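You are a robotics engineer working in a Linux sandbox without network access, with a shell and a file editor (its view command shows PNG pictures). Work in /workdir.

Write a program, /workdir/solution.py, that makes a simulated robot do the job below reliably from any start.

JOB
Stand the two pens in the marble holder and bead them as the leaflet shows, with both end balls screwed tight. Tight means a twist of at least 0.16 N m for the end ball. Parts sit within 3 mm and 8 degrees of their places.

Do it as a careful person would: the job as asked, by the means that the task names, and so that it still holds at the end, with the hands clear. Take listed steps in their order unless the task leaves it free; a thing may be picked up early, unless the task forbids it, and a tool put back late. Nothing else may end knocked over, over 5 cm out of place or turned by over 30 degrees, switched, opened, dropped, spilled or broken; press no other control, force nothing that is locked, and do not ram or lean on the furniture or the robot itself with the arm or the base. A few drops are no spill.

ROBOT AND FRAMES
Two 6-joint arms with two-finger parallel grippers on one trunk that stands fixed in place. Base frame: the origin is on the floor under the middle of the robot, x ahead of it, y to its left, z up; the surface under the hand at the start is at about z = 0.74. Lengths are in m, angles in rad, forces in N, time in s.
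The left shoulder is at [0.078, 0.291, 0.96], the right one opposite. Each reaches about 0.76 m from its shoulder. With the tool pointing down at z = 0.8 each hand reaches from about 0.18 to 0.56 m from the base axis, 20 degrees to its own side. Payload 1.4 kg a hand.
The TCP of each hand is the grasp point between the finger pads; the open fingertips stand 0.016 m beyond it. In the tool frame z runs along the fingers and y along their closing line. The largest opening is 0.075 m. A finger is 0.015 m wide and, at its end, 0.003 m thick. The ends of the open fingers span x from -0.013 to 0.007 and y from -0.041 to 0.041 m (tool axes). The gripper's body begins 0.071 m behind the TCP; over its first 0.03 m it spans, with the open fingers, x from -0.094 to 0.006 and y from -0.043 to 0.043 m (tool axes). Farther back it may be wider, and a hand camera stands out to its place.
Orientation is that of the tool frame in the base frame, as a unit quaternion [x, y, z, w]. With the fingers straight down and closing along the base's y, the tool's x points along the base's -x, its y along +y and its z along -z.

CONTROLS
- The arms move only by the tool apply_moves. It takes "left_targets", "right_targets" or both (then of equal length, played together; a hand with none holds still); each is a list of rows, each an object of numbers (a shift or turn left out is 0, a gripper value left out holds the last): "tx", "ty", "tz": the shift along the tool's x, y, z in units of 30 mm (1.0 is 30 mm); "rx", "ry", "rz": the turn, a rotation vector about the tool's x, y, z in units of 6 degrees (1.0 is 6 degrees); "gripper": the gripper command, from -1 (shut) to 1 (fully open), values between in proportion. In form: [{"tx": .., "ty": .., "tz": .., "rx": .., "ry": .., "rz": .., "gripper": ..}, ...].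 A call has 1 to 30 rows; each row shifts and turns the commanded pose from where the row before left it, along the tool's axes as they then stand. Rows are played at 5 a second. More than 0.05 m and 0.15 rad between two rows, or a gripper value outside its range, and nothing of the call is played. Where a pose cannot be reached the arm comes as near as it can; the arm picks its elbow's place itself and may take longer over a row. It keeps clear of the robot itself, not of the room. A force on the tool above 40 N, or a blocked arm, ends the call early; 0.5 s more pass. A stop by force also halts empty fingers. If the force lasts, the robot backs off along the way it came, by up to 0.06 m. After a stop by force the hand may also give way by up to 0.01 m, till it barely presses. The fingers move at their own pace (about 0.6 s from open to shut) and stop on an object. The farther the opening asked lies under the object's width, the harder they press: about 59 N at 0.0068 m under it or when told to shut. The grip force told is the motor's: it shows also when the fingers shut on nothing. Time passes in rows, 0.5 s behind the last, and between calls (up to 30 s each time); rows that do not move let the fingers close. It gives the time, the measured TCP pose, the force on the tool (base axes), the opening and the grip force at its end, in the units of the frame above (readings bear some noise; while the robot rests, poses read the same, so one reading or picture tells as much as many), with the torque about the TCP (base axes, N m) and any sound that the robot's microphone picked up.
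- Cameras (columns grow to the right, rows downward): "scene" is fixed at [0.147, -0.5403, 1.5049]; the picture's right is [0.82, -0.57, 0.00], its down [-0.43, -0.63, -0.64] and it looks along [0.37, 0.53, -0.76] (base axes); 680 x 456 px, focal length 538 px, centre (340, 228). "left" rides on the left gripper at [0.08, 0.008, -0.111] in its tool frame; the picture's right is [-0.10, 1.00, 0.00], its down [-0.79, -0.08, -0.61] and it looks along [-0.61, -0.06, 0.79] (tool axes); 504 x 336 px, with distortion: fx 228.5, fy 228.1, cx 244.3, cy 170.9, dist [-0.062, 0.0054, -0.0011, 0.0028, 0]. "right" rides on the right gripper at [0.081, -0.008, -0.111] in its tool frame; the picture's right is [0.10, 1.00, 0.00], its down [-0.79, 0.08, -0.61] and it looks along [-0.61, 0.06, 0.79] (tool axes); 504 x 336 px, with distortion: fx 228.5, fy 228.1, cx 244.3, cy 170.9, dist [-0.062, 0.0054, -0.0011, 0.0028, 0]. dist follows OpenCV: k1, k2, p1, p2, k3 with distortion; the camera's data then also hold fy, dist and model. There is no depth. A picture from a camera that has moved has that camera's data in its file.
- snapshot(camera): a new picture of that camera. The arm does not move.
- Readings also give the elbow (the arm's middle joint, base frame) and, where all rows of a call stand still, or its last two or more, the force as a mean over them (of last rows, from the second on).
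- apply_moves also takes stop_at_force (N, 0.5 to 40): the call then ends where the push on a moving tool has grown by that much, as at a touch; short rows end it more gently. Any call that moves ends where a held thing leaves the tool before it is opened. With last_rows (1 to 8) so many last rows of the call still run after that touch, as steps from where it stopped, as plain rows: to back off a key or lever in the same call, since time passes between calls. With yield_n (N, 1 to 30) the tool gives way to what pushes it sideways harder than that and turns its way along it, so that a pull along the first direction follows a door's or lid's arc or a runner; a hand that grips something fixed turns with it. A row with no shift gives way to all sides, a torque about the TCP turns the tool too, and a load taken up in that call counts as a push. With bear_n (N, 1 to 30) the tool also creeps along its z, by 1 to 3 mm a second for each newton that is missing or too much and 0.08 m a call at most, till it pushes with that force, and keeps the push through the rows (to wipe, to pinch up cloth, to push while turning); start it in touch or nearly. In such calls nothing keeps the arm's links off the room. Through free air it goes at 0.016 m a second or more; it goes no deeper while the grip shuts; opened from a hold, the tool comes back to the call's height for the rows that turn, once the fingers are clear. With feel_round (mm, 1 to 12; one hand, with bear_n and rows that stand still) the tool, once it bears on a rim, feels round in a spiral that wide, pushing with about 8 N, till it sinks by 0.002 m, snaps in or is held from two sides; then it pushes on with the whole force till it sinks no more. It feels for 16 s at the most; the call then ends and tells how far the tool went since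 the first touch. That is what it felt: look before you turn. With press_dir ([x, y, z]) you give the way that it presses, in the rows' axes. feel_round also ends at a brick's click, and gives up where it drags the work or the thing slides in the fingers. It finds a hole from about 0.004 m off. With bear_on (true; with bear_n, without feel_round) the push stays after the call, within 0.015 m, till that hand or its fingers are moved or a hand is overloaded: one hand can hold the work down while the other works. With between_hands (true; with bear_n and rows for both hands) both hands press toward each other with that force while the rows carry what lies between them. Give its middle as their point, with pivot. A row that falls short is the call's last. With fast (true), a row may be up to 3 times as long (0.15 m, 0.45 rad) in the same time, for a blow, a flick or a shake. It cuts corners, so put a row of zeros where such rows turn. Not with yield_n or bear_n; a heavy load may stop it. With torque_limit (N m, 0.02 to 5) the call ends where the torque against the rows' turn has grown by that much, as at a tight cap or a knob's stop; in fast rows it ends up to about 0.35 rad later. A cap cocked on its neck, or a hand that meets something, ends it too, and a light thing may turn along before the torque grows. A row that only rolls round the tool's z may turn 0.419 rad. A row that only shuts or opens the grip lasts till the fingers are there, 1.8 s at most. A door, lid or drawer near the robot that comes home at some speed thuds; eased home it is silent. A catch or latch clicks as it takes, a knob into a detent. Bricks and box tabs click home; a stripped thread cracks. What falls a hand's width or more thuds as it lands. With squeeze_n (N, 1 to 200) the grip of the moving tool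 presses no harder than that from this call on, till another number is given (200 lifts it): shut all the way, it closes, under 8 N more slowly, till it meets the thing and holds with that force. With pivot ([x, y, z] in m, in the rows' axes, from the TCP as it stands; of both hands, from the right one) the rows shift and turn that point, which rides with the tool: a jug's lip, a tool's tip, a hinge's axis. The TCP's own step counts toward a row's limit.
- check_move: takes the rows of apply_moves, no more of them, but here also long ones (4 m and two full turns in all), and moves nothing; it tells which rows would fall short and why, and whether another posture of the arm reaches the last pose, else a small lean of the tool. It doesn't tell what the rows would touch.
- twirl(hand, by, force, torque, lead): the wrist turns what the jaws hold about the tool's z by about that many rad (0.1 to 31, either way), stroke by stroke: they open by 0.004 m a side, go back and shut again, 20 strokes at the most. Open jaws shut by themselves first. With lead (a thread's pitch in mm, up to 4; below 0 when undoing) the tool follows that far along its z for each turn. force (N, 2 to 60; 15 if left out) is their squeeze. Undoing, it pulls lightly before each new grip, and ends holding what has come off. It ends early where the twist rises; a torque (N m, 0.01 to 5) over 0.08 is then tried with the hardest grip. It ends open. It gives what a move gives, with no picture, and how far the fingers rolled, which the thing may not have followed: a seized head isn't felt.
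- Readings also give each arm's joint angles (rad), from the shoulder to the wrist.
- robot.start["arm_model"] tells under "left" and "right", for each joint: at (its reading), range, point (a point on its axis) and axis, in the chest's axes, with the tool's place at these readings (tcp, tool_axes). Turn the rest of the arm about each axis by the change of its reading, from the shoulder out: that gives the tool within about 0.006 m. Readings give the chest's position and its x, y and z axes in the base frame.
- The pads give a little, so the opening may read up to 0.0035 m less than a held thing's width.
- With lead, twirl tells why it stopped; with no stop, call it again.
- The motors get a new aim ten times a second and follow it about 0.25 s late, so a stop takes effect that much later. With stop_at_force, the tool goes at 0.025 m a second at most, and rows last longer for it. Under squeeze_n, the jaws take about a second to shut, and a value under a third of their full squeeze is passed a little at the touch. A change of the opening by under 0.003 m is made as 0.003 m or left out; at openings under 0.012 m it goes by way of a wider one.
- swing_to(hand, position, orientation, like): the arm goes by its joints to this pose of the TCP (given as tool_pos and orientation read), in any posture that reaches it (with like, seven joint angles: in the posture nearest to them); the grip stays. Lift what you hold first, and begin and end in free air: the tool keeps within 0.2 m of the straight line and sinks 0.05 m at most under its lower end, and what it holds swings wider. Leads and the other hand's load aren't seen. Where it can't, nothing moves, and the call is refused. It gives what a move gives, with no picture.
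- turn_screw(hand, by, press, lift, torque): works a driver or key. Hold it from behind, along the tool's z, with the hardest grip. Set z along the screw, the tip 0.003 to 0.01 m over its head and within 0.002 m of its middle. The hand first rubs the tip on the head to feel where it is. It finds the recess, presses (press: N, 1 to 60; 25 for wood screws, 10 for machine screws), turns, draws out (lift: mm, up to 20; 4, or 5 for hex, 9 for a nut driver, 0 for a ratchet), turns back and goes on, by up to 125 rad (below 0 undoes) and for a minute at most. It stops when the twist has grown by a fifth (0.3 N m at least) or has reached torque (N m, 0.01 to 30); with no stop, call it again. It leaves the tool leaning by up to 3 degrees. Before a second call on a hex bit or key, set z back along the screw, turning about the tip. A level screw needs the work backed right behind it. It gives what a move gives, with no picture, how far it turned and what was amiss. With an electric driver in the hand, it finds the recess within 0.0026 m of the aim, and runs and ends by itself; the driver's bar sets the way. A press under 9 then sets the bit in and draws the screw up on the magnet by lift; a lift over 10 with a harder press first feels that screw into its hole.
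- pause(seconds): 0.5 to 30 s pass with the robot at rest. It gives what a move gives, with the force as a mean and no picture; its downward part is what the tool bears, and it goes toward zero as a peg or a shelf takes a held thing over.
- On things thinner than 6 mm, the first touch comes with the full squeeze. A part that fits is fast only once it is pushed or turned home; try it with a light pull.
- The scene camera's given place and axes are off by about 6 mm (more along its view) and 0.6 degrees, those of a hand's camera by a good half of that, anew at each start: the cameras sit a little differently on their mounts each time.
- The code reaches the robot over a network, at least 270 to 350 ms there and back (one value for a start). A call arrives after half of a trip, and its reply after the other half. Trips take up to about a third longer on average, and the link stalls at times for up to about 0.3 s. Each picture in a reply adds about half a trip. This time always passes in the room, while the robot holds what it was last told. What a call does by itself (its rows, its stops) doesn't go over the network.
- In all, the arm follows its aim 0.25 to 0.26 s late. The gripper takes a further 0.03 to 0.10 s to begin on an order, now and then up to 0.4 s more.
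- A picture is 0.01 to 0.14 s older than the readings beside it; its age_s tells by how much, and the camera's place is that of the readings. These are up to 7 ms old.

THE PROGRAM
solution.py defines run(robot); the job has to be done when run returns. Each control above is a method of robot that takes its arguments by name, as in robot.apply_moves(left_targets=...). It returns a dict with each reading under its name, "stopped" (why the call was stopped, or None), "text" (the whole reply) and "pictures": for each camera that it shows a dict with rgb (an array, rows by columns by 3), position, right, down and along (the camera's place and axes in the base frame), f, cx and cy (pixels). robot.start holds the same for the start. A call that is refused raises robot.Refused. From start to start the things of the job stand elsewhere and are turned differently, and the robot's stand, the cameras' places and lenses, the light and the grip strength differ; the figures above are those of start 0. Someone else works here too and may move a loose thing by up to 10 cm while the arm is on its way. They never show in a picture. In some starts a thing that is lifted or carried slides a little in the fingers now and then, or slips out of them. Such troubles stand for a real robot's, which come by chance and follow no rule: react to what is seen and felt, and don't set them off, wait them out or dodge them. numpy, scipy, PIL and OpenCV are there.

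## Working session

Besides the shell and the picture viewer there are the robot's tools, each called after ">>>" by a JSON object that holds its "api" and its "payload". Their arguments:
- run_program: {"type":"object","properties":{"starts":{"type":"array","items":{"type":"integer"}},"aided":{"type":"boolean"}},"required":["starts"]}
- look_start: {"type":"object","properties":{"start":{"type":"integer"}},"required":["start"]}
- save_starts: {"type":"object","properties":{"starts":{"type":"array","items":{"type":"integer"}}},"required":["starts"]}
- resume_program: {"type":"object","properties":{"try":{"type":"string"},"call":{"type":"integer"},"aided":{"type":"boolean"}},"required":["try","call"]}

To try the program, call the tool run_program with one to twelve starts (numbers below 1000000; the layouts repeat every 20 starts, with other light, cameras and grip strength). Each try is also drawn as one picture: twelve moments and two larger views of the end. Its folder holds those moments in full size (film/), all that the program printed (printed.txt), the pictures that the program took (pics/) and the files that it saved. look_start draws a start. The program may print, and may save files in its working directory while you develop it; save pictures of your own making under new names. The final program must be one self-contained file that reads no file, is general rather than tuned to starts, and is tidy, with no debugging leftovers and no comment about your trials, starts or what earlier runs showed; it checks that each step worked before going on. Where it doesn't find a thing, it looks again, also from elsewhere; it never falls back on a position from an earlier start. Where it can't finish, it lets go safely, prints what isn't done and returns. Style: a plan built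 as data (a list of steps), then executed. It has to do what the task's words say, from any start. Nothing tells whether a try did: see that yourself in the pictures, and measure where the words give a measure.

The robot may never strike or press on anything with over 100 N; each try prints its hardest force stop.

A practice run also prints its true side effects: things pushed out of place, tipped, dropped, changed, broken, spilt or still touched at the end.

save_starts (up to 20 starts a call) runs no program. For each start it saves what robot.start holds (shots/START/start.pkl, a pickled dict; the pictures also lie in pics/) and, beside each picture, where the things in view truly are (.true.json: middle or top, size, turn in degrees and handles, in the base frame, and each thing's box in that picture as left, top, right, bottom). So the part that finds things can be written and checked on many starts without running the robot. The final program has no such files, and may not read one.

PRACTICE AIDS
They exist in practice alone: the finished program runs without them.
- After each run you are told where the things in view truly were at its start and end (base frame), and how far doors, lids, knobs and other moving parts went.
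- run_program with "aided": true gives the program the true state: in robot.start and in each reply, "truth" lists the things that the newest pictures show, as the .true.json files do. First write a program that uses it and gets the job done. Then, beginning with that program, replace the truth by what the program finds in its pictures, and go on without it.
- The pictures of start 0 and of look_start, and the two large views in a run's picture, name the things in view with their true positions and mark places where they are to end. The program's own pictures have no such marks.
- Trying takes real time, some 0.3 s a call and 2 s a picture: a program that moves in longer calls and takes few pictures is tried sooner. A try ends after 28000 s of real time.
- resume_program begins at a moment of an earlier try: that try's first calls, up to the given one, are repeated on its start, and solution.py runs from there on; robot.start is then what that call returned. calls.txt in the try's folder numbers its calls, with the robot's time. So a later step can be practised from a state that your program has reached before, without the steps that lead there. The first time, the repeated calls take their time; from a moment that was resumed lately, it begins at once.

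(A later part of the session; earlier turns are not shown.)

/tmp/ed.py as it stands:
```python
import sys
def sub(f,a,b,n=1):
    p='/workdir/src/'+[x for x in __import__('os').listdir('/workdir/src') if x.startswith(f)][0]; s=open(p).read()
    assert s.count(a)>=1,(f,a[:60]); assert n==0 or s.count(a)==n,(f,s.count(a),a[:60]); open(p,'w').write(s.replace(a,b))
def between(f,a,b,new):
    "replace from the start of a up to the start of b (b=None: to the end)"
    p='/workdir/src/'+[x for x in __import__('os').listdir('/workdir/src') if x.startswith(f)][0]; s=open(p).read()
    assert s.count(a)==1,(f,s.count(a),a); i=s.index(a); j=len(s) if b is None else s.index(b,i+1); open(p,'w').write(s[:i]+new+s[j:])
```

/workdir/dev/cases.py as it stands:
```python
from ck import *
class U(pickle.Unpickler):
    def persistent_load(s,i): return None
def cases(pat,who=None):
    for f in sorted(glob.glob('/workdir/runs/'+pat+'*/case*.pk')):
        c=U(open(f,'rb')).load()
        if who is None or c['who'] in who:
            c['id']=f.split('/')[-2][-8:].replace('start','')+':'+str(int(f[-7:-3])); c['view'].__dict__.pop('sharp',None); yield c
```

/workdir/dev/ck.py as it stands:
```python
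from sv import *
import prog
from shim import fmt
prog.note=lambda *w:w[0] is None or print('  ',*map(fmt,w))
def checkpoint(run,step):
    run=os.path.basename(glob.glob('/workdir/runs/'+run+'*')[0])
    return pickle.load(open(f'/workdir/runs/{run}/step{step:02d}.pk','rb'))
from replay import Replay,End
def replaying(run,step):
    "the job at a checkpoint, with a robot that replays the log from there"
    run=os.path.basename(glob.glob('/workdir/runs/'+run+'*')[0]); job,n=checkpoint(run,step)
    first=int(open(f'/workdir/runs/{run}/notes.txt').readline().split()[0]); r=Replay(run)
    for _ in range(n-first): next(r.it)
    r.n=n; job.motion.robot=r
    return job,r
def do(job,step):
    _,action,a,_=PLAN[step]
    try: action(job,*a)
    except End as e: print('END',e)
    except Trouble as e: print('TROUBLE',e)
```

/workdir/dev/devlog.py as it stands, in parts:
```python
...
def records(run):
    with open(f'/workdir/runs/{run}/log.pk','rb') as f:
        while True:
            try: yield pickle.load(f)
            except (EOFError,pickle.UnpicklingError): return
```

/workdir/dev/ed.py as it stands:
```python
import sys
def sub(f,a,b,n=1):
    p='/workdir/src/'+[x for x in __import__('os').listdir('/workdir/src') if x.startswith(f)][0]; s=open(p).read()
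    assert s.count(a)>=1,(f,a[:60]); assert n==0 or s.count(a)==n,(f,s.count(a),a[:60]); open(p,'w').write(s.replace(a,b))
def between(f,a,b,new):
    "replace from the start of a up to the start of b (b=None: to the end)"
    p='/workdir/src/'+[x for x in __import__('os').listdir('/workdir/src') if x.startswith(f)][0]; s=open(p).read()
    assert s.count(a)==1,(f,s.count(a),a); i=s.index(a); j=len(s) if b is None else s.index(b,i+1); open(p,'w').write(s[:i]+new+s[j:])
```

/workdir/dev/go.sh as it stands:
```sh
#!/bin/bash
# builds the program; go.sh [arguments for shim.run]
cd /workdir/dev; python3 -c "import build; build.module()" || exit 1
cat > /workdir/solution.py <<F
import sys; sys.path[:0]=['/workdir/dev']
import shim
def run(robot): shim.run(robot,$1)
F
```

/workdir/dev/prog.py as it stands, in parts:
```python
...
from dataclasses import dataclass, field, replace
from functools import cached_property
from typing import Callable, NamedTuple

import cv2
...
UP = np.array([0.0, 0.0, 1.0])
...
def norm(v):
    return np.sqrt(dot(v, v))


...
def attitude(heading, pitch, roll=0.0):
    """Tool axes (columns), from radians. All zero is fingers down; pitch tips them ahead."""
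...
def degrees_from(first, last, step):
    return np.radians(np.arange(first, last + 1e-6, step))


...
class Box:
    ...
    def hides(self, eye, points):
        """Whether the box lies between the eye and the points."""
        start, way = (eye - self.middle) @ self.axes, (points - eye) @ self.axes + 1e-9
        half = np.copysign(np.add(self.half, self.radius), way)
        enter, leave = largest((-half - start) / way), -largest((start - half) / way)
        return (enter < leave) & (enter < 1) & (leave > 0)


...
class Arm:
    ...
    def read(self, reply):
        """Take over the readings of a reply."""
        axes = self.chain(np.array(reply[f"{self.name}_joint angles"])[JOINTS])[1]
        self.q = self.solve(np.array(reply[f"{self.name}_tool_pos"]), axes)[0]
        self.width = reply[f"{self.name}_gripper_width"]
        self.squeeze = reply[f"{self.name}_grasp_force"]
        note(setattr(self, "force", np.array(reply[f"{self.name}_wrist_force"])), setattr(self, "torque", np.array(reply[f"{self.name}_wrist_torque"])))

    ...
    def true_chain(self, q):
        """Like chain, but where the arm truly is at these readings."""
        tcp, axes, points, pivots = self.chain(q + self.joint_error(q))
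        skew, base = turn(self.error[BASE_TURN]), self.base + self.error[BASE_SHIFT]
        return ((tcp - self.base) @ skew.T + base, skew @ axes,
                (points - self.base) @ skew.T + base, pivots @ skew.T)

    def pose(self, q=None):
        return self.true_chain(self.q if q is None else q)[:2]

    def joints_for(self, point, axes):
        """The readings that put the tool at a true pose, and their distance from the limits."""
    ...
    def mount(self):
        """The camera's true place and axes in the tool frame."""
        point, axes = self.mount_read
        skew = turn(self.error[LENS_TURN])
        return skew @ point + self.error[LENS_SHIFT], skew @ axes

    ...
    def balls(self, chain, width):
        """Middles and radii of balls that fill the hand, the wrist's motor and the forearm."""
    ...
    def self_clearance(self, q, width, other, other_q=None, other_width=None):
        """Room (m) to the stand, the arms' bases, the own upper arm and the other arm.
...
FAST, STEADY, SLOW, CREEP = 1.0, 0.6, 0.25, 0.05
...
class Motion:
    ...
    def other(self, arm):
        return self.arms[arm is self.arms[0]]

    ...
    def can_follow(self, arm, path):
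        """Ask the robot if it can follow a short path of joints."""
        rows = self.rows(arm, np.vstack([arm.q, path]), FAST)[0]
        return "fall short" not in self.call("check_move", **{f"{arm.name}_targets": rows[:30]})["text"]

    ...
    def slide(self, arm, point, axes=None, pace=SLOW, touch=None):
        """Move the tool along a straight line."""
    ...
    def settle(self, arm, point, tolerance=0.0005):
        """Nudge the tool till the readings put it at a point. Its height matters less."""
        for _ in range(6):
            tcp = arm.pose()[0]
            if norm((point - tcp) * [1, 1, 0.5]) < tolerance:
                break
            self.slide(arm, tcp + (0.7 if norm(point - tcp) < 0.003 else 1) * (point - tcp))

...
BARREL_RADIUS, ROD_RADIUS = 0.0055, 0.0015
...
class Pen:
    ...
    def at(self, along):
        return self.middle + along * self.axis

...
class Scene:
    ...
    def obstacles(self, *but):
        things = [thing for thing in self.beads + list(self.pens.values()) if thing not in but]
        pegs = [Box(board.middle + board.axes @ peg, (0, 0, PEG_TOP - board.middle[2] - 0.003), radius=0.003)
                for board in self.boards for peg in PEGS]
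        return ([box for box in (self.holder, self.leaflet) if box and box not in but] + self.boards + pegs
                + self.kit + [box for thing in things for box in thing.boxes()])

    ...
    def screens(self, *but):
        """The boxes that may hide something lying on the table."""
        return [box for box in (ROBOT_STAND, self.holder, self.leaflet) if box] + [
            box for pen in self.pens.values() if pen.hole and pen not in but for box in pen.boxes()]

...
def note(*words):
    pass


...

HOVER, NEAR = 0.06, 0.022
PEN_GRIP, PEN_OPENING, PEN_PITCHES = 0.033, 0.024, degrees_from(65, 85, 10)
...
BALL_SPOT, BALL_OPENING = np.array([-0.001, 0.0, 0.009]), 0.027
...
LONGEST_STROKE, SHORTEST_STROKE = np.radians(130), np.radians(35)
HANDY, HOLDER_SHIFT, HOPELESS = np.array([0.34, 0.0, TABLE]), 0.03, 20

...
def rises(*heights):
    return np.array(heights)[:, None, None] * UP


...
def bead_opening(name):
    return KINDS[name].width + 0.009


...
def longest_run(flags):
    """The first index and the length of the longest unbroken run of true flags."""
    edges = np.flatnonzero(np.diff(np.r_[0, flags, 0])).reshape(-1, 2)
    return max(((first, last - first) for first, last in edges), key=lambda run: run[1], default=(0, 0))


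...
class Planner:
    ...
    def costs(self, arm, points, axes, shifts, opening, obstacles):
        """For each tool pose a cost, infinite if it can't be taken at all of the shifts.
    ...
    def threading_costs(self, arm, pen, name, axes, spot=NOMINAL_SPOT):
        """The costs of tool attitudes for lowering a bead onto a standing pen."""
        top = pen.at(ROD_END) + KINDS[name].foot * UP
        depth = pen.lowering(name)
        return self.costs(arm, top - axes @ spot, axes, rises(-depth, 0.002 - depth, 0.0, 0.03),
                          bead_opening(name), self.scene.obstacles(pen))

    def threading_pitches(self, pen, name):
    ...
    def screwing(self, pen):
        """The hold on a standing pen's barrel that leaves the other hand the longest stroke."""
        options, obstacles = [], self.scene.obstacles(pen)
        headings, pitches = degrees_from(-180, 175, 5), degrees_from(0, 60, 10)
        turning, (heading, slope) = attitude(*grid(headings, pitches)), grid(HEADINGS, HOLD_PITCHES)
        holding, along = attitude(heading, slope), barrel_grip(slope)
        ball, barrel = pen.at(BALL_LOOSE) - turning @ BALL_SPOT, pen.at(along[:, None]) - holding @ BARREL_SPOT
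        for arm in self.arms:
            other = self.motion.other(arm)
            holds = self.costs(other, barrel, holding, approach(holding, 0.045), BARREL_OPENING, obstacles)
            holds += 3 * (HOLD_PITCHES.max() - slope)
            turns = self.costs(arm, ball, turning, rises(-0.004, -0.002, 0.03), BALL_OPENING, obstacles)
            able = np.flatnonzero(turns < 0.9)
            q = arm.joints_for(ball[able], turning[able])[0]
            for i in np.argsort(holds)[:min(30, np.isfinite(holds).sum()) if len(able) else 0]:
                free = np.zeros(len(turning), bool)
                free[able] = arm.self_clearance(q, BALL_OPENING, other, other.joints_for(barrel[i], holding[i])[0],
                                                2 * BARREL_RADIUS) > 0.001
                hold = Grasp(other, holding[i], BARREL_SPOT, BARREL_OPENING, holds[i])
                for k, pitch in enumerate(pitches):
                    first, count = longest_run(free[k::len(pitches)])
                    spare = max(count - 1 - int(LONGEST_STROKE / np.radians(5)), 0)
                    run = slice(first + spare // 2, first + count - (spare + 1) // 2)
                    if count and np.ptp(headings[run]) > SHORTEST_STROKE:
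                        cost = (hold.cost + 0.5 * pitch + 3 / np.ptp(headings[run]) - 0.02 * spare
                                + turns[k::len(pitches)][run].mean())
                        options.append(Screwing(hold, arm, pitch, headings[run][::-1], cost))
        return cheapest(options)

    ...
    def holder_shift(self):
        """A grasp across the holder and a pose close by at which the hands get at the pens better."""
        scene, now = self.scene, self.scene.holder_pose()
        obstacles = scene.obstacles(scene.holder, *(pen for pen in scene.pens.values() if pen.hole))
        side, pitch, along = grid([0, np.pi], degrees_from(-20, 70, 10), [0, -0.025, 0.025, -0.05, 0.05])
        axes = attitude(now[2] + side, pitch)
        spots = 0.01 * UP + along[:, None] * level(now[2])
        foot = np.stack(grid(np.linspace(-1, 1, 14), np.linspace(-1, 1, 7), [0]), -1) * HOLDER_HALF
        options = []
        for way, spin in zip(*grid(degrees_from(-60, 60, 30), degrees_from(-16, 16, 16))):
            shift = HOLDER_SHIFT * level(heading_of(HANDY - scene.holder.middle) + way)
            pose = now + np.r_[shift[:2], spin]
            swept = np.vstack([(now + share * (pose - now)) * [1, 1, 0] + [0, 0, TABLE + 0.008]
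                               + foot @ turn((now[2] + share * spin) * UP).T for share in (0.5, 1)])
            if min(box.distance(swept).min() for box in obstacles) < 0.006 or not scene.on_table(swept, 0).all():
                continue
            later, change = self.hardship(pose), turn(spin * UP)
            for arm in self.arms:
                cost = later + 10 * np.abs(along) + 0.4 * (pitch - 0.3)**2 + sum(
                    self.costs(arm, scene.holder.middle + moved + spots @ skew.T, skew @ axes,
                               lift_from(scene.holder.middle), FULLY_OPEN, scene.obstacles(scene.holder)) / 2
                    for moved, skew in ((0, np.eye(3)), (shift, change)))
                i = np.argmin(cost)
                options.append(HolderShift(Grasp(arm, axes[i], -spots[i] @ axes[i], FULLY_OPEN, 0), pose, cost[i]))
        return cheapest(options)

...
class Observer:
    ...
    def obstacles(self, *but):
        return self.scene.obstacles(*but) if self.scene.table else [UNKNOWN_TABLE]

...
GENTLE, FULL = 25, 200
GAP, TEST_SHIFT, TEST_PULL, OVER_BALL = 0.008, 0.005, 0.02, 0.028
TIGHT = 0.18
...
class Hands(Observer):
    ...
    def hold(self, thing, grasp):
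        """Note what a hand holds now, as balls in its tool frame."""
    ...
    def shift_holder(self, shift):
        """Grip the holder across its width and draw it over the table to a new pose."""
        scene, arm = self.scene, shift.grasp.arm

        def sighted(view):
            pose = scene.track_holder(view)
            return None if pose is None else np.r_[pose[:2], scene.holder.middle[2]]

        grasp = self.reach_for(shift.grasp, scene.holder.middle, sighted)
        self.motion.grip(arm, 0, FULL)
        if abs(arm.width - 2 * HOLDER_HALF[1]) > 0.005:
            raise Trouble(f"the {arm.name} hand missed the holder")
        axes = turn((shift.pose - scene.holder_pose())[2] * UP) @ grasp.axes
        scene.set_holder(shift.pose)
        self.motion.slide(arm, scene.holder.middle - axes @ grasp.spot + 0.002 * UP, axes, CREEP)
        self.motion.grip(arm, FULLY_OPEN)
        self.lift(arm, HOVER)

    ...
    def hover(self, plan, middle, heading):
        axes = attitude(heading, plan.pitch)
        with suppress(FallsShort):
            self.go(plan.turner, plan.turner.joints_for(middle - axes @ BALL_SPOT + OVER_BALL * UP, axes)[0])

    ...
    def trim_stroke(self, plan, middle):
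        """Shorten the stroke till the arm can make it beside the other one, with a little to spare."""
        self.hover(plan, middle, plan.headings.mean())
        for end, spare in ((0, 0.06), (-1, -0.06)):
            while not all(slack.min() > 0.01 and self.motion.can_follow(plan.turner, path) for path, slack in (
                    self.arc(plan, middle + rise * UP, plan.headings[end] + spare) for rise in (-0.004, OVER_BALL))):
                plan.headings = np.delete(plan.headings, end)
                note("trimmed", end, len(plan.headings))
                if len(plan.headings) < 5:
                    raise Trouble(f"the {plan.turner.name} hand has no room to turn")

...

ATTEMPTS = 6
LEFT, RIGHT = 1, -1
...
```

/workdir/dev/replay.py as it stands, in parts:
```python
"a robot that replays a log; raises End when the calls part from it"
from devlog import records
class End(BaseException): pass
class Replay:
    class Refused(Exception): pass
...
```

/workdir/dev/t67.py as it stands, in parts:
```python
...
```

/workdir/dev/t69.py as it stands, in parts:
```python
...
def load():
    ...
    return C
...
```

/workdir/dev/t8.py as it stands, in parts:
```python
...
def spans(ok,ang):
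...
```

```bash
cd /workdir/dev; cat t78.py; python3 t78.py 049_start176 19 1331 1346 | cut -c1-200; python3 - <<'E'
from ck import *
for i,(n,k,r) in enumerate(records('049_start176')):
    if i in(1333,1334,1343,1344,1419,1420): print(i,n,r['text'][:700].replace('\n',' | '),'\n')
E
```

```text
"modelled gap between the arms (true and read) at calls of a run"
from ck import *
run,step,a,b=sys.argv[1],*map(int,sys.argv[2:5])
job,n=checkpoint(run,step); run=os.path.basename(glob.glob('/workdir/runs/'+run+'*')[0]); L,R=job.arms
first=int(open(f'/workdir/runs/{run}/notes.txt').readline().split()[0])
for i,(nm,k,r) in enumerate(records(run)):
    if not isinstance(r,str) and nm not in('snapshot','check_move'):
        for x in job.arms: x.read(r)
        if a<=i+first<=b:
            o=[]
            for f in('true_chain','chain'):
                m,ra=L.balls(getattr(L,f)(L.q),L.width); t,rt=R.balls(getattr(R,f)(R.q),R.width); g=norm(m[:,None]-t)-ra[:,None]-rt
                o+=[round(g.min()*1e3,1),[int(x) for x in np.unravel_index(np.argmin(g),g.shape)]]
            print(i+first,o,str(r.get('stopped'))[-90:-50])
1331 [np.float64(13.2), [1, 35], np.float64(10.5), [1, 35]] 
1332 [np.float64(9.2), [1, 35], np.float64(10.9), [1, 35]] 
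1333 [np.float64(3.5), [8, 35], np.float64(4.3), [5, 35]] 
1334 [np.float64(2.6), [8, 35], np.float64(3.7), [5, 35]] 
1335 [np.float64(3.2), [8, 35], np.float64(4.1), [5, 35]] 
1336 [np.float64(3.8), [8, 35], np.float64(4.8), [5, 35]] 
1337 [np.float64(3.2), [8, 35], np.float64(4.6), [5, 35]] 
1338 [np.float64(3.3), [8, 35], np.float64(4.6), [5, 35]] 
1339 [np.float64(2.9), [8, 35], np.float64(4.8), [5, 35]] 
1340 [np.float64(4.8), [8, 35], np.float64(8.6), [5, 35]] 
1341 [np.float64(13.0), [1, 35], np.float64(11.9), [1, 35]] 
1342 [np.float64(9.6), [1, 35], np.float64(14.1), [1, 35]] 
1343 [np.float64(3.3), [5, 35], np.float64(11.6), [3, 35]] 
1344 [np.float64(3.5), [8, 35], np.float64(12.2), [5, 35]] 
1345 [np.float64(3.1), [8, 35], np.float64(12.0), [5, 35]] 
1346 [np.float64(2.9), [8, 35], np.float64(12.0), [5, 35]] 
1333 apply_moves clock: 2241.8 | left_tool_pos: [0.5624, -0.0021, 0.9184] | left_orientation: [-0.099, 0.906, 0.057, 0.408] | left_wrist_force: [1.7, -2.1, 2.7] | left_wrist_torque: [-0.07, 0.06, -0.06] | left_gripper_width: 0.0264 | left_grasp_force: 0.0 | left_joint angles: [0.674, 0.922, 0.0, 0.878, 0.742, 2.211, 0.688] | left_elbow: [0.2399, 0.1561, 1.1199] | right_tool_pos: [0.57, -0.0144, 0.8083] | right_orientation: [-0.49, 0.67, 0.384, 0.405] | right_wrist_force: [0.1, 1.0, -0.2] | right_wrist_torque: [0.22, 0.08, 0.0] | right_gripper_width: 0.01 | right_grasp_force: 60.3 | right_joint angles: [0.295, 1.025, 0.0, 1.36, -0.087, 0.604, -0.504] | right_elbow: [0.295, -0.2282, 1.097] | left joints allow a turn about the tool's z of: [1.2 

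1334 apply_moves clock: 2243.2 | left_tool_pos: [0.5616, -0.0023, 0.9173] | left_orientation: [-0.113, 0.902, 0.048, 0.414] | left_wrist_force: [-6.1, 7.4, -0.5] | left_wrist_torque: [-0.01, -0.02, 0.02] | left_gripper_width: 0.0266 | left_grasp_force: 0.0 | left_joint angles: [0.674, 0.895, 0.0, 0.939, 0.691, 2.217, 0.712] | left_elbow: [0.2361, 0.159, 1.125] | right_tool_pos: [0.57, -0.0144, 0.8083] | right_orientation: [-0.49, 0.669, 0.384, 0.406] | right_wrist_force: [-0.5, -0.3, -0.1] | right_wrist_torque: [0.08, -0.02, -0.07] | right_gripper_width: 0.01 | right_grasp_force: 59.9 | right_joint angles: [0.295, 1.025, 0.0, 1.36, -0.087, 0.604, -0.504] | right_elbow: [0.295, -0.2282, 1.097] | left joints allow a turn about the tool's z of: 

1343 apply_moves clock: 2262.2 | left_tool_pos: [0.5484, 0.0059, 0.9109] | left_orientation: [-0.085, 0.913, 0.061, 0.395] | left_wrist_force: [-9.6, 9.5, 0.8] | left_wrist_torque: [-0.27, -0.07, -0.51] | left_gripper_width: 0.0264 | left_grasp_force: 0.2 | left_joint angles: [0.674, 0.853, 0.0, 1.018, 0.691, 2.194, 0.668] | left_elbow: [0.231, 0.1629, 1.1339] | right_tool_pos: [0.5697, -0.014, 0.8084] | right_orientation: [-0.492, 0.668, 0.384, 0.406] | right_wrist_force: [1.6, 1.8, -0.5] | right_wrist_torque: [0.68, 0.4, 0.4] | right_gripper_width: 0.01 | right_grasp_force: 59.5 | right_joint angles: [0.295, 1.025, 0.0, 1.361, -0.089, 0.6, -0.508] | right_elbow: [0.295, -0.2282, 1.097] | left joints allow a turn about the tool's z of: [2.7 

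1344 apply_moves clock: 2263.9 | left_tool_pos: [0.5503, 0.0067, 0.9114] | left_orientation: [-0.094, 0.914, 0.074, 0.389] | left_wrist_force: [-11.4, 8.7, 4.7] | left_wrist_torque: [-0.5, 0.08, -0.57] | left_gripper_width: 0.0258 | left_grasp_force: 0.1 | left_joint angles: [0.674, 0.901, 0.0, 0.922, 0.775, 2.211, 0.693] | left_elbow: [0.2371, 0.1579, 1.1239] | right_tool_pos: [0.5697, -0.0141, 0.8085] | right_orientation: [-0.488, 0.67, 0.386, 0.406] | right_wrist_force: [2.3, 0.5, -0.5] | right_wrist_torque: [1.33, 0.53, 0.43] | right_gripper_width: 0.01 | right_grasp_force: 60.1 | right_joint angles: [0.295, 1.025, 0.0, 1.36, -0.093, 0.6, -0.497] | right_elbow: [0.295, -0.2291, 1.097] | left joints allow a turn about the tool's z of: [1. 

1419 apply_moves clock: 2386.7 | left_tool_pos: [0.5471, 0.015, 0.9082] | left_orientation: [-0.009, 0.914, 0.066, 0.399] | left_wrist_force: [-1.3, 3.5, 9.0] | left_wrist_torque: [-0.32, 0.19, -0.37] | left_gripper_width: 0.0268 | left_grasp_force: 0.0 | left_joint angles: [0.661, 0.789, 0.0, 1.157, 0.557, 2.15, 0.485] | left_elbow: [0.2238, 0.173, 1.1459] | right_tool_pos: [0.5678, -0.0163, 0.8023] | right_orientation: [-0.301, 0.781, 0.255, 0.485] | right_wrist_force: [3.0, -1.1, -3.0] | right_wrist_torque: [1.05, 0.1, 0.3] | right_gripper_width: 0.01 | right_grasp_force: 59.9 | right_joint angles: [0.4, 0.88, 0.0, 1.768, -0.627, 1.159, -0.075] | right_elbow: [0.2659, -0.2129, 1.1279] | left joints allow a turn about the tool's z of: [0.3 

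1420 apply_moves clock: 2388.6 | left_tool_pos: [0.5495, 0.0095, 0.9079] | left_orientation: [-0.009, 0.919, 0.06, 0.389] | left_wrist_force: [-7.9, 8.5, 10.5] | left_wrist_torque: [-0.3, 0.09, -0.54] | left_gripper_width: 0.0262 | left_grasp_force: 0.0 | left_joint angles: [0.66, 0.827, 0.0, 1.079, 0.618, 2.129, 0.497] | left_elbow: [0.229, 0.169, 1.1392] | right_tool_pos: [0.5684, -0.0181, 0.8022] | right_orientation: [-0.29, 0.784, 0.261, 0.482] | right_wrist_force: [2.5, -5.0, -0.4] | right_wrist_torque: [1.23, 0.5, 0.43] | right_gripper_width: 0.01 | right_grasp_force: 59.7 | right_joint angles: [0.394, 0.88, 0.0, 1.768, -0.627, 1.157, -0.051] | right_elbow: [0.2661, -0.2139, 1.1281] | left joints allow a turn about the tool's z of: [0. 
```

```bash
cd /workdir/dev; cat > t96.py <<'E'
"screwing: modelled room between the hands against the holding arm's torque swings"
from cases import *
prog.note=lambda *a:None
for d in sorted(glob.glob('/workdir/runs/04[5679]*/notes.txt')):
    run=d.split('/')[-2]; L=[l.split() for l in open(d)]; L=[l for l in L if l and l[0].isdigit()]; first=int(L[0][0]); spans=[]; cur=None
    for l in L:
        if l[2]=='holding': cur=[int(l[0]),None,None]
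        if cur and l[2]=='ball' : cur[1]=int(l[0])
        if cur and l[2]=='stroke': cur[2]=int(l[0])
        if cur and l[2] in('CHECKPOINT','PRINT'):
            if cur[2]: spans.append(cur+[l[2]])
            cur=None
    recs=[(i+first,n,k,r) for i,(n,k,r) in enumerate(records(run)) if n=='apply_moves' and not isinstance(r,str) and any(s[1]<=i+first<=s[2] for s in spans)]
    for s in spans:
        f=[f for f in sorted(glob.glob(f'/workdir/runs/{run}/case*.pk')) if int(f[-7:-3])<=s[1]][-1]; c=U(open(f,'rb')).load(); job=c['job']; T=c['view'].arm; H=job.motion.other(T)
        rows=[]; lens=[]
        for n,_,k,r in recs:
            if s[1]<=n<=s[2]:
                T.read(r); H.read(r); m,ra=T.balls(T.true_chain(T.q),T.width); t,rt=H.balls(H.true_chain(H.q),H.width); g=norm(m[:,None]-t)-ra[:,None]-rt
                rows.append([g.min()*1e3,T.self_clearance(T.q,T.width,H)*1e3,*r[H.name+'_wrist_torque'],*np.unravel_index(np.argmin(g),g.shape)])
        R=np.array(rows); tq=norm(R[:,2:5]-np.median(R[:,2:5],0)); i=np.argmin(R[:,0])
        print(run[:3],run[-3:],s[0],c['step'][0],T.name,s[3][:2],'calls',len(R),'gap %.1f'%R[i,0],R[i,5:].astype(int),'room %.1f'%R[:,1].min(),'torque %.2f at gap %.1f'%(tq.max(),R[np.argmax(tq),0]),'pitch %.0f'%np.degrees(np.arccos(-H.pose()[1][2,2])))
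E
python3 t96.py
```

```text
045 100 630 gold left PR calls 104 gap 8.7 [ 5 17] room 6.7 torque 0.25 at gap 21.2 pitch 74
045 100 766 gold left CH calls 19 gap -6.5 [50 51] room -14.5 torque 0.22 at gap 19.0 pitch 74
045 100 930 purple left PR calls 58 gap 7.9 [ 8 17] room -0.1 torque 0.22 at gap 26.0 pitch 74
045 100 1021 purple right PR calls 43 gap 3.0 [26 17] room 1.0 torque 0.39 at gap 3.0 pitch 69
045 106 566 gold left CH calls 134 gap 5.5 [ 8 17] room -0.1 torque 0.18 at gap 24.8 pitch 74
045 106 817 purple left PR calls 78 gap 0.6 [ 5 35] room -1.4 torque 0.62 at gap 18.8 pitch 70
045 106 931 purple left PR calls 91 gap 1.7 [ 8 35] room -0.3 torque 0.36 at gap 18.9 pitch 70
045 111 753 gold left PR calls 67 gap 4.0 [50 51] room -15.9 torque 0.25 at gap 22.4 pitch 74
045 111 856 gold right CH calls 46 gap 3.3 [26 35] room -8.4 torque 0.20 at gap 8.1 pitch 74
045 111 1026 purple left PR calls 149 gap 2.6 [ 8 35] room 0.6 torque 0.24 at gap 16.1 pitch 70
046 123 590 gold right PR calls 55 gap 3.5 [26 17] room 1.5 torque 0.18 at gap 4.9 pitch 70
046 123 691 gold left PR calls 18 gap 1.8 [11 35] room -1.1 torque 0.42 at gap 2.3 pitch 74
046 123 761 gold right PR calls 40 gap 3.9 [26 17] room 1.9 torque 0.26 at gap 5.2 pitch 70
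046 123 840 gold right CH calls 35 gap 3.4 [26 17] room 1.4 torque 0.23 at gap 3.4 pitch 70
046 123 978 purple right PR calls 110 gap 4.1 [23 35] room 2.1 torque 0.36 at gap 6.4 pitch 70
046 123 1128 purple right CH calls 17 gap 5.9 [23 35] room 3.9 torque 0.19 at gap 11.6 pitch 70
046 124 539 gold right PR calls 62 gap 6.1 [26 35] room 4.1 torque 0.14 at gap 23.6 pitch 74
046 124 644 gold right CH calls 84 gap 2.9 [26 17] room -0.4 torque 0.47 at gap 4.8 pitch 74
046 124 811 purple right PR calls 95 gap 6.5 [26 35] room 4.5 torque 0.20 at gap 10.1 pitch 74
046 124 949 purple right CH calls 65 gap 3.9 [29 17] room 1.9 torque 0.18 at gap 7.9 pitch 74
046 127 583 gold right PR calls 37 gap -11.0 [50 51] room -21.3 torque 0.19 at gap -9.2 pitch 74
046 127 674 gold right CH calls 90 gap 9.0 [23 35] room 7.0 torque 0.23 at gap 12.6 pitch 74
046 127 847 purple right PR calls 66 gap 6.0 [26 35] room 4.0 torque 0.20 at gap 9.7 pitch 74
046 127 959 purple right PR calls 83 gap 3.5 [26 17] room 1.5 torque 0.49 at gap 25.3 pitch 74
046 127 1081 purple right CH calls 23 gap 6.5 [26 17] room 4.5 torque 0.19 at gap 21.6 pitch 74
046 128 666 gold left PR calls 106 gap 0.5 [50 51] room -14.2 torque 0.31 at gap 23.8 pitch 75
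046 128 809 gold left CH calls 29 gap 1.2 [ 8 35] room -2.1 torque 0.24 at gap 3.5 pitch 70
046 128 920 purple left PR calls 56 gap 0.3 [ 5 35] room -1.7 torque 0.38 at gap 2.5 pitch 70
046 128 1021 purple left PR calls 124 gap -0.6 [48 51] room -8.6 torque 0.30 at gap 17.0 pitch 74
046 128 1186 purple left CH calls 32 gap 1.4 [ 8 35] room -2.4 torque 0.29 at gap 3.0 pitch 70
046 136 683 gold left CH calls 138 gap -0.6 [48 51] room -9.8 torque 0.24 at gap 23.4 pitch 74
046 137 762 gold right PR calls 60 gap -15.0 [50 51] room -23.0 torque 0.24 at gap -14.2 pitch 74
046 137 877 gold right CH calls 66 gap -4.6 [50 51] room -12.6 torque 0.25 at gap 15.1 pitch 74
046 137 1043 purple right CH calls 211 gap -2.6 [50 51] room -19.1 torque 0.25 at gap 1.3 pitch 74
046 139 734 gold right PR calls 84 gap 2.0 [26 17] room -1.6 torque 0.69 at gap 3.7 pitch 73
046 139 866 gold right PR calls 79 gap 4.8 [26 17] room 2.8 torque 0.51 at gap 6.3 pitch 73
046 139 985 gold right CH calls 16 gap 11.9 [19 17] room 9.9 torque 0.17 at gap 20.8 pitch 74
046 139 1089 purple right PR calls 68 gap 2.5 [49 51] room -5.5 torque 0.20 at gap 6.8 pitch 74
046 139 1201 purple left CH calls 86 gap 2.9 [11 35] room 0.9 torque 0.23 at gap 3.7 pitch 74
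047 141 801 gold left CH calls 150 gap 8.7 [50 51] room -10.9 torque 0.20 at gap 20.9 pitch 74
047 141 1042 purple right CH calls 187 gap -15.8 [50 51] room -23.8 torque 0.23 at gap -14.7 pitch 74
047 142 672 gold right CH calls 131 gap 2.1 [50 51] room -11.8 torque 0.31 at gap 19.2 pitch 74
047 142 972 purple right CH calls 189 gap -2.5 [50 51] room -19.9 torque 0.25 at gap -1.0 pitch 75
047 149 557 gold left CH calls 128 gap 12.0 [ 7 35] room 8.8 torque 0.19 at gap 17.1 pitch 74
047 149 877 purple left CH calls 141 gap 4.6 [50 51] room -9.7 torque 0.25 at gap 16.5 pitch 74
047 150 816 gold left CH calls 143 gap 8.2 [ 8 17] room 6.2 torque 0.25 at gap 21.2 pitch 73
047 150 1043 purple right CH calls 138 gap -15.6 [50 51] room -23.6 torque 0.33 at gap -11.0 pitch 70
047 152 534 gold right PR calls 67 gap -6.8 [50 51] room -16.3 torque 0.14 at gap -0.4 pitch 74
047 152 750 purple right CH calls 123 gap 12.8 [23 35] room 10.8 torque 0.23 at gap 18.8 pitch 74
047 153 718 gold left CH calls 135 gap 12.1 [50 51] room 4.1 torque 0.28 at gap 20.2 pitch 76
047 154 560 gold left CH calls 126 gap 1.8 [50 51] room -6.2 torque 0.20 at gap 19.4 pitch 74
047 154 771 purple left CH calls 185 gap -12.5 [50 51] room -21.2 torque 0.30 at gap 18.2 pitch 74
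047 155 663 gold left CH calls 131 gap 7.6 [50 51] room -4.0 torque 0.30 at gap 17.5 pitch 74
047 155 878 purple left CH calls 135 gap 3.0 [50 51] room -5.3 torque 0.22 at gap 17.5 pitch 74
049 162 836 gold left CH calls 125 gap 9.8 [ 5 17] room 7.8 torque 0.14 at gap 14.9 pitch 70
049 162 1041 purple left CH calls 138 gap 4.9 [11 35] room 2.9 torque 0.24 at gap 23.1 pitch 74
049 173 961 gold left CH calls 128 gap 4.1 [22 17] room 2.1 torque 0.26 at gap 9.2 pitch 70
049 173 1210 purple left CH calls 143 gap 12.4 [ 5 17] room -2.9 torque 0.23 at gap 21.8 pitch 74
049 176 1049 gold left CH calls 155 gap 4.1 [50 51] room -3.9 torque 0.21 at gap 14.1 pitch 74
049 176 1303 purple left PR calls 25 gap 2.1 [ 8 35] room 0.1 torque 0.21 at gap 2.5 pitch 70
049 176 1372 purple left PR calls 33 gap 0.4 [ 5 17] room -1.6 torque 0.28 at gap 0.4 pitch 70
049 176 1459 purple left PR calls 48 gap 1.6 [ 8 35] room -0.4 torque 0.27 at gap 10.9 pitch 70
049 176 1550 purple left PR calls 32 gap 0.9 [ 5 17] room -1.1 torque 0.30 at gap 1.6 pitch 70
049 176 1631 purple left CH calls 86 gap 0.7 [ 8 35] room -1.3 torque 0.32 at gap 10.8 pitch 70
```

```bash
cd /workdir/dev; cat > e5.py <<'E'
from ed import *
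sub('p5','''        return self.costs(arm, top - axes @ spot, axes, rises(-depth, 0.002 - depth, 0.0, 0.03),
                          bead_opening(name), self.scene.obstacles(pen))
''','''        eyes = top + GAP * UP + axes @ (arm.mount()[0] - spot)
        hidden = np.any([box.hides(pen.at(along), eyes) for box in self.scene.screens(pen) for along in (0, 0.05)], 0)
        return 0.5 * hidden + self.costs(arm, top - axes @ spot, axes, rises(-depth, 0.002 - depth, 0.0, 0.03),
                                         bead_opening(name), self.scene.obstacles(pen))
''')
sub('p5','HOVER, NEAR = 0.06, 0.022','HOVER, NEAR, GAP = 0.06, 0.022, 0.008')
sub('p7','GAP, TEST_SHIFT, TEST_PULL, OVER_BALL = 0.008, 0.005, 0.02, 0.028','TEST_SHIFT, TEST_PULL, OVER_BALL = 0.005, 0.02, 0.028')
sub('p5','''                free = np.zeros(len(turning), bool)
                free[able] = arm.self_clearance(q, BALL_OPENING, other, other.joints_for(barrel[i], holding[i])[0],
                                                2 * BARREL_RADIUS) > 0.001
''','''                room = np.zeros(len(turning))
                room[able] = arm.self_clearance(q, BALL_OPENING, other, other.joints_for(barrel[i], holding[i])[0],
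                                                2 * BARREL_RADIUS)
''')
sub('p5','''                for k, pitch in enumerate(pitches):
                    first, count = longest_run(free[k::len(pitches)])
''','''                for (k, pitch), (margin, risk) in product(enumerate(pitches), HAND_MARGINS):
                    first, count = longest_run(room[k::len(pitches)] > margin)
''')
sub('p5','''                        cost = (hold.cost + 0.5 * pitch + 3''','''                        cost = (hold.cost + risk + 0.5 * pitch + 3''')
sub('p5','''HANDY, HOLDER_SHIFT''','''HAND_MARGINS = [(0.007, 0.0), (0.004, 0.5), (0.001, 2.0)]  # room between the two hands, and what it costs
HANDY, HOLDER_SHIFT''')
sub('p1','from functools import cached_property\n','from functools import cached_property\nfrom itertools import product\n')
sub('p5','degrees_from(-16, 16, 16)','degrees_from(-12, 12, 12)')
sub('p7','''        self.hover(plan, middle, plan.headings.mean())
        for end, spare''','''        arm, axes = plan.turner, attitude(plan.headings, plan.pitch)
        room = arm.self_clearance(arm.joints_for(middle - axes @ BALL_SPOT, axes)[0], BALL_OPENING, plan.hold.arm)
        while np.ptp(plan.headings) > SHORTEST_STROKE + 0.1 and min(room[0], room[-1]) < 0.004:
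            end = 0 if room[0] < room[-1] else -1
            plan.headings, room = np.delete(plan.headings, end), np.delete(room, end)
        note("room", room * 1e3)
        self.hover(plan, middle, plan.headings.mean())
        for end, spare''')
sub('p7','self.motion.can_follow(plan.turner, path)','self.motion.can_follow(arm, path)')
sub('p7','the {plan.turner.name} hand has no room to turn','the {arm.name} hand has no room to turn')
sub('p7','''        self.motion.slide(arm, scene.holder.middle - axes @ grasp.spot + 0.002 * UP, axes, CREEP)
''','''        point = scene.holder.middle - axes @ grasp.spot + 0.002 * UP
        self.motion.slide(arm, point, axes, CREEP)
        self.motion.settle(arm, point, 0.004)
''')
sub('p8','ATTEMPTS = 6','ATTEMPTS = 8')
E
python3 e5.py; ./go.sh "last=99"; cat t23.py; awk '$1>=735 && $1<=865' ../runs/049*173/notes.txt | grep -v " bead \| track \|stopped" | cut -c1-130 | grep -v " rod " | head -50
```

```text
from t16 import *
import prog; prog.note=lambda *a:None
for run in RUNS[int(sys.argv[1])::2]:
    O=surveyed(run); S=O.scene; P=O.planner; P.begin_anew(); t0=time.time(); out=[]
    left=1 if S.holder.axes[1,0]>0 else -1
    for nm,h in(('gold',left),('purple',-left)): S.pens[nm].hole=h; S.pens[nm].beads=['pink round']*4+['end ball']; S.set_holder(S.holder_pose())
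    for pen in S.pens.values():
        s=P.screwing(pen); out.append('%s p%d %d..%d hold %d c%.1f'%(s.turner.name[0],*np.degrees([s.pitch,s.headings[0],s.headings[-1],heading_of(s.hold.axes[:,2])]),s.cost) if s else 'NONE')
    for pen in S.pens.values(): pen.beads=pen.beads[:2]
    for b in S.beads:
        if b.name in('black disc','red hexagon','blue round'): continue
        th=P.threading_pitches(S.pens['purple' if b.name.split()[0] in 'teal yellow brown orange' else 'gold'],b.name)
        if not P.bead_grasp(b,b.middle,th):
            t=P.transfer(b,th)
            out.append(b.name+(' T%s%.1f'%(t[0].arm.name[0],t[0].cost) if t else ' STUCK'))
    print(run[-2:],len(S.beads),' | '.join(out),'t%.1f'%(time.time()-t0))
735 1123 CAUGHT 1 free brown barrel -44.7
739 1128 confirm left [1 0.933 1 1] False
739 1128 CHECKPOINT 15 cpu 70
739 1128 STEP thread purple orange hexagon 3
745 1142 examined orange hexagon [0.238 -0.051 0.748] [0 0 1] 0.0899 2
757 1168 picked orange hexagon left [0.6 -0 10.9] 18.1
757 1168 watched 0.171 0 -60.2 2
765 1182 line up [1.8 9.5 -1.2]
768 1184 line up [-0.5 -1.5 1.1]
771 1186 line up [-2 -1 -1.1]
777 1194 before [1 -0.3 -4.1] [0.497 -0.868 0]
778 1196 lowered 23.1 [-2.2 0.8 -0.9] [0.4 0.1 -5.9]
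778 1196 CAUGHT 0 forced orange hexagon -20
781 1197 line up [0.15 0.769 -0.924]
787 1205 before [0.3 -0.2 -4.4] [0.497 -0.868 0]
788 1206 lowered 24.6 [-3.9 2.1 -0.6] [0.2 -0.9 -4.4]
788 1206 CAUGHT 0 free orange hexagon -20
791 1207 line up [1.7 -0.8 1.7]
794 1209 line up [-1.6 -0.2 -1.4]
798 1212 line up [0.2 1.7 0.6]
803 1218 before [-0 0.4 -5.5] [0.497 -0.868 0]
804 1220 lowered 23.4 [-0.4 -0.2 0.4] [1.1 -0.7 -5.6]
804 1220 CAUGHT 0 free orange hexagon -20.2
807 1221 line up [1.7 0.2 1.7]
810 1223 line up [-1.1 -0.9 -1.4]
811 1226 before [-0.3 0.3 -5.2] [0.497 -0.868 0]
812 1227 lowered 23.6 [-1.7 0.4 -0.4] [0.2 0.5 -5.4]
812 1227 CAUGHT 0 free orange hexagon -20.1
815 1228 line up [2.5 -1.7 1.2]
818 1230 line up [0.149 -0.111 -0.35]
821 1234 before [0.2 0.3 -5] [0.497 -0.868 0]
822 1236 lowered 22.3 [-3.7 1.4 -1.8] [-0.1 -0.2 -6.7]
822 1236 CAUGHT 0 free orange hexagon -20.5
826 1238 line up [0.882 0.311 0.77]
829 1243 before [0.4 0.2 -5] [0.497 -0.868 0]
830 1244 lowered 23.3 [-0.1 -0.5 1] [-0.1 -0.3 -5.7]
830 1244 CAUGHT 0 free orange hexagon -19.9
834 1246 line up [-1.5 -0.6 -0.3]
837 1248 line up [0.638 -0.857 0.569]
841 1254 before [-0.1 -0.1 -5.1] [0.497 -0.868 0]
842 1255 lowered 22.2 [-4.2 2.5 -2] [0.8 -0.7 -6.8]
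842 1255 CAUGHT 0 free orange hexagon -19.9
845 1256 line up [0.963 -0.737 -0.209]
847 1259 before [-0.2 0.3 -5.2] [0.497 -0.868 0]
848 1261 lowered 20.9 [-4.8 1.6 -0.9] [0 -0.4 -8.1]
848 1261 CAUGHT 0 free orange hexagon -20.3
851 1263 line up [-0.2 0.8 -1.2]
853 1266 before [-0.3 -0.2 -5.7] [0.497 -0.868 0]
854 1268 lowered 0.0113 [2.8 -0.7 1.2] [-0.9 0.3 -29]
856 1268 unmoved -0.0686 1.7
```

```bash
cd /workdir/dev; python3 t67.py 049_start173 784 790 | cut -c1-170; python3 t67.py 049_start173 846 854 | cut -c1-170; grep "^778 \|^788 \|^848 " ../runs/049*173/notes.txt | grep stopped; (python3 t23.py 0 > ../tmp/o0.txt & python3 t23.py 1 > ../tmp/o1.txt; wait; sort ../tmp/o0.txt ../tmp/o1.txt | cut -c1-170)
```

```text
784 left 1 cmd [ 0.5 -0.3  0.1] [483.4  66.  933.9] [1.9, -1.2, 0.4] None  [ 0.48  0.68  0.    1.1   1.01  1.36 -0.5 ]
785 left 1 cmd [ 0.7 -0.1 -0.1] [482.2  67.2 932.4] [5.3, -2.3, 1.5] None  [ 0.48  0.67  0.    1.11  1.01  1.36 -0.5 ]
786 left 1 cmd [-0.8  0.2 -0.5] [483.1  66.4 934.6] [4.9, -2.9, 1.0] None  [ 0.48  0.67  0.    1.11  1.01  1.36 -0.5 ]
787 left 1 cmd [ 0.6 -0.   0.6] [483.1  66.6 934.2] [0.1, 0.1, 0.8] None  [ 0.48  0.67  0.    1.11  1.01  1.36 -0.5 ]
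788 left 4 cmd [10.1 -0.4 22.3] [483.   65.9 934.2] [-3.9, 2.1, -0.6] 7.7 stopped in row 1 (left hand):  [ 0.48  0.67  0.    1.11  1.01  1.36 -0.5 ]
789 left 1 cmd [-1.   0.3 -4.4] [482.4  67.1 936.8] [-2.9, 2.1, -1.2] None  [ 0.48  0.67  0.    1.1   1.02  1.36 -0.5 ]
846 left 1 cmd [1.  0.4 5.2] [485.7  64.9 934.8] [-0.6, -0.2, 1.5] None  [ 0.48  0.69  0.    1.07  1.03  1.37 -0.5 ]
847 left 1 cmd [-0.1 -0.   0.9] [485.8  64.6 933.4] [0.1, 0.0, 0.8] None  [ 0.48  0.7   0.    1.07  1.03  1.37 -0.5 ]
848 left 4 cmd [ 9.1 -0.1 21.8] [486.1  63.9 930.6] [-4.8, 1.6, -0.9] 11.899999999999999 stopped in row 3 (left hand):  [ 0.48  0.68  0.    1.11  0.99  1.36 -0.5 ]
849 left 2 cmd [-2.8  0.2 -7.5] [486.8  64.9 939.8] [5.5, -2.7, 0.4] None  [ 0.48  0.69  0.    1.05  1.04  1.37 -0.5 ]
852 left 1 cmd [1.1 0.1 6.2] [486.9  64.6 933.5] [0.6, -0.6, 1.8] None  [ 0.48  0.7   0.    1.07  1.02  1.37 -0.5 ]
853 left 1 cmd [-0.8  0.1  0.2] [487.4  63.5 933. ] [-3.6, 2.2, -1.3] None  [ 0.48  0.7   0.    1.07  1.02  1.37 -0.5 ]
854 left 4 cmd [ 9.2  0.2 21.3] [486.7  63.9 909.7] [2.8, -0.7, 1.2] 12.6  [ 0.48  0.7   0.    1.16  0.94  1.37 -0.5 ]
778 1196 stopped stopped in row 2 (left hand): the force on the tool changed by as much as was asked; the commanded pose now lies on the row's line, as far along as the tool got
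788 1206 stopped stopped in row 1 (left hand): the force on the tool changed by as much as was asked; the commanded pose now lies on the row's line, as far along as the tool got
848 1261 stopped stopped in row 3 (left hand): the force on the tool changed by as much as was asked; the commanded pose now lies on the row's line, as far along as the tool got
40 14 l p29 29..-100 hold 59 c1.6 | l p40 10..-75 hold 40 c2.4 t5.2
41 14 l p20 -10..-119 hold 29 c1.8 | l p29 25..-105 hold 80 c2.2 t8.0
42 14 r p20 105..-25 hold -59 c2.0 | r p29 95..-35 hold -110 c2.0 | teal round Tl1.3 t7.5
43 14 l p59 5..-80 hold 90 c3.0 | r p40 90..-40 hold -80 c2.4 t3.9
44 14 l p50 14..-85 hold 90 c2.5 | r p40 100..-29 hold -59 c1.7 t4.2
45 14 r p10 115..5 hold -20 c1.9 | NONE | white disc Tl0.0 | teal round Tl0.0 | brown barrel Tl0.0 | end ball Tl0.1 t4.3
46 14 l p40 5..-65 hold 40 c2.9 | l p59 -10..-80 hold 90 c4.0 t3.4
47 14 r p29 95..-35 hold -70 c1.6 | r p40 75..-25 hold -59 c2.1 t4.1
48 14 l p40 5..-80 hold 40 c2.4 | r p59 75..5 hold -80 c3.7 t3.6
49 14 l p10 5..-125 hold 50 c1.4 | l p10 -14..-145 hold 20 c1.7 t7.2
50 14 r p29 100..-29 hold -100 c2.1 | l p20 10..-119 hold 40 c2.0 | green melon Tr0.6 t8.1
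51 14 r p40 85..-14 hold -50 c2.1 | r p40 85..20 hold -20 c3.0 t4.4
52 14 r p10 125..-5 hold -29 c1.7 | r p10 90..-40 hold 10 c1.8 t5.6
53 14 l p0 40..-90 hold 20 c1.5 | l p20 14..-105 hold 50 c1.7 t5.7
54 14 l p20 40..-90 hold 80 c1.4 | l p29 5..-90 hold 40 c2.1 t4.9
55 14 l p0 55..-75 hold 40 c1.4 | l p10 5..-125 hold 50 c1.6 t7.6
56 14 l p40 5..-65 hold 40 c3.4 | l p59 -20..-85 hold 80 c4.5 t3.6
57 14 r p29 105..-20 hold -50 c1.7 | r p20 100..45 hold 0 c3.5 t4.3
58 14 l p40 10..-85 hold 40 c2.2 | r p40 95..40 hold 0 c3.5 | end ball STUCK t5.0
59 14 r p59 70..5 hold -80 c3.6 | r p40 65..-20 hold -50 c2.4 t3.4
```

```bash
cd /workdir/dev; cat > t97.py <<'E'
"heights at which failed lowerings stopped"
import glob,re,sys,numpy as np
rows=[]
for d in sorted(glob.glob('/workdir/runs/%s*/notes.txt'%sys.argv[1])):
    seq=[];name=None
    for l in open(d):
        w=l.split()
        if len(w)<3 or not w[0].isdigit(): continue
        if w[2]=='STEP' and w[3]=='thread': name=' '.join(w[4:7])
        if w[2]=='before': b=[float(x) for x in re.findall(r'\[(.*?)\]',l)[0].split()]
        if w[2]=='lowered':
            f,p=[[float(x) for x in s.split()] for s in re.findall(r'\[(.*?)\]',l)]; seq.append((float(w[3]),b[2],p[2],f[2]))
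        if w[2] in('confirm','PRINT') and seq:
            if 'end' not in name:
                rows+=[s for s in seq[:-1] if s[2]>-14]
                if len(seq)>2: print(d.split('/')[-2][-3:],name,' '.join('%.0f/%.0f'%(s[2],s[3]) for s in seq))
            seq=[]
R=np.array(rows); print(np.histogram(R[:,2],np.arange(-14,-2))); print(np.histogram(R[:,2]-R[:,1],np.arange(-9,2)))
for lo in range(-14,-3,2): m=(R[:,2]>=lo)&(R[:,2]<lo+2); print(lo,m.sum(),np.percentile(R[m,3],[10,50,90]).round(1) if m.any() else '')
E
python3 t97.py '04[567]'
```

```text
100 gold pink round -7/-0 -8/-3 -6/-2 -34/1
100 gold white disc -6/-1 -9/-2 -9/0 -9/-2 -35/-1
100 purple orange hexagon -10/-1 -6/2 -26/2
105 gold white disc -6/-0 -7/-2 -6/-0 -36/1
105 purple brown barrel -6/-1 -6/-1 -8/1 -8/1 -6/2 -36/1
106 gold green melon -6/-2 -6/-1 -36/1
111 purple yellow hexagon -11/-1 -6/-1 -8/-2 -8/-1 -8/-0 -38/0
111 purple brown barrel -7/-1 -5/-2 -19/-0
111 purple orange hexagon -5/2 -10/-1 -11/-1 -8/-2 -8/-1 -31/2
118 gold pink round -5/-2 -8/-2 -35/1
118 gold white disc -9/-1 -7/-1 -33/2
118 gold pink round -7/-1 -12/-1 -28/1
118 purple yellow hexagon -8/-2 -10/1 -36/2
118 purple orange hexagon -8/-0 -8/-2 -9/-3 -8/-2 -9/-0 -8/-1 -8/0 -8/-3 -10/-2
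118 purple orange hexagon -7/0 -7/-0 -7/1 -28/2
122 gold green melon -9/-1 -6/2 -36/1
122 purple orange hexagon -5/-1 -5/2 -5/2 -27/2
123 purple yellow hexagon -7/1 -7/-1 -35/0
123 purple orange hexagon -7/-1 -7/-1 -9/1 -28/1
128 gold pink round -6/-2 -6/2 -8/0 -7/0 -28/0
128 purple brown barrel -15/-0 -6/-1 -37/2
128 purple orange hexagon -4/1 -10/-2 -28/-1
136 gold white disc -7/-1 -11/-1 -20/-1
136 gold green melon -9/-3 -11/-1 -7/-2 -37/1
136 gold pink round -9/-0 -11/-2 -11/-2 -27/1
136 purple orange hexagon -7/0 -7/1 -7/1 -8/-1 -30/0
137 gold pink round -10/-0 -5/-2 -35/0
137 gold pink round -7/-2 -10/-2 -5/-1 -11/-1 -26/-1
137 purple yellow hexagon -8/-3 -7/-2 -10/-2 -7/-0 -8/-2 -8/-2 -8/0 -38/1
137 purple brown barrel -7/-2 -6/-1 -5/-1 -36/1
139 gold green melon -10/-0 -9/-1 -36/1
139 gold white disc -9/-1 -7/1 -6/-1 -8/-0 -37/1
141 purple teal round -8/-1 -9/-1 -9/-1 -5/-1 -6/-1 -36/0
141 purple yellow hexagon -6/-1 -7/-1 -36/2
141 purple brown barrel -7/-1 -6/-2 -7/-2 -36/-2
150 gold white disc -8/-1 -6/-1 -7/-0 -6/1 -8/0 -8/-1 -7/-0 -34/1
150 gold white disc -8/-3 -6/0 -9/-1 -7/1 -5/-1 -37/0
150 purple teal round -5/2 -6/-2 -35/1
150 purple orange hexagon -7/-0 -7/2 -30/1
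153 gold white disc -6/-1 -6/-2 -36/1
153 purple teal round -10/-2 -10/-1 -11/-1 -8/0 -9/1 -36/0
153 purple yellow hexagon -8/-1 -8/-0 -36/-0
153 purple orange hexagon -7/-2 -7/-1 -6/2 -29/-2
155 gold pink round -8/-1 -8/-1 -36/1
155 gold white disc -8/-0 -8/-0 -8/-0 -8/1 -8/-1 -8/0 -35/-1
156 purple teal round -7/-1 -9/-1 -34/-0
(array([ 0,  3,  7, 13, 16, 30, 59, 39, 28, 12,  0]), array([-14, -13, -12, -11, -10,  -9,  -8,  -7,  -6,  -5,  -4,  -3]))
(array([ 1,  3,  6, 12, 17, 32, 51, 45, 31,  7]), array([-9, -8, -7, -6, -5, -4, -3, -2, -1,  0,  1]))
-14 3 [-1.9 -1.3 -1.1]
-12 20 [-1.7 -1.  -0.4]
-10 46 [-2.3 -1.2 -0. ]
-8 98 [-1.7 -0.6  1. ]
-6 40 [-1.8 -1.   1.5]
-4 0 
```

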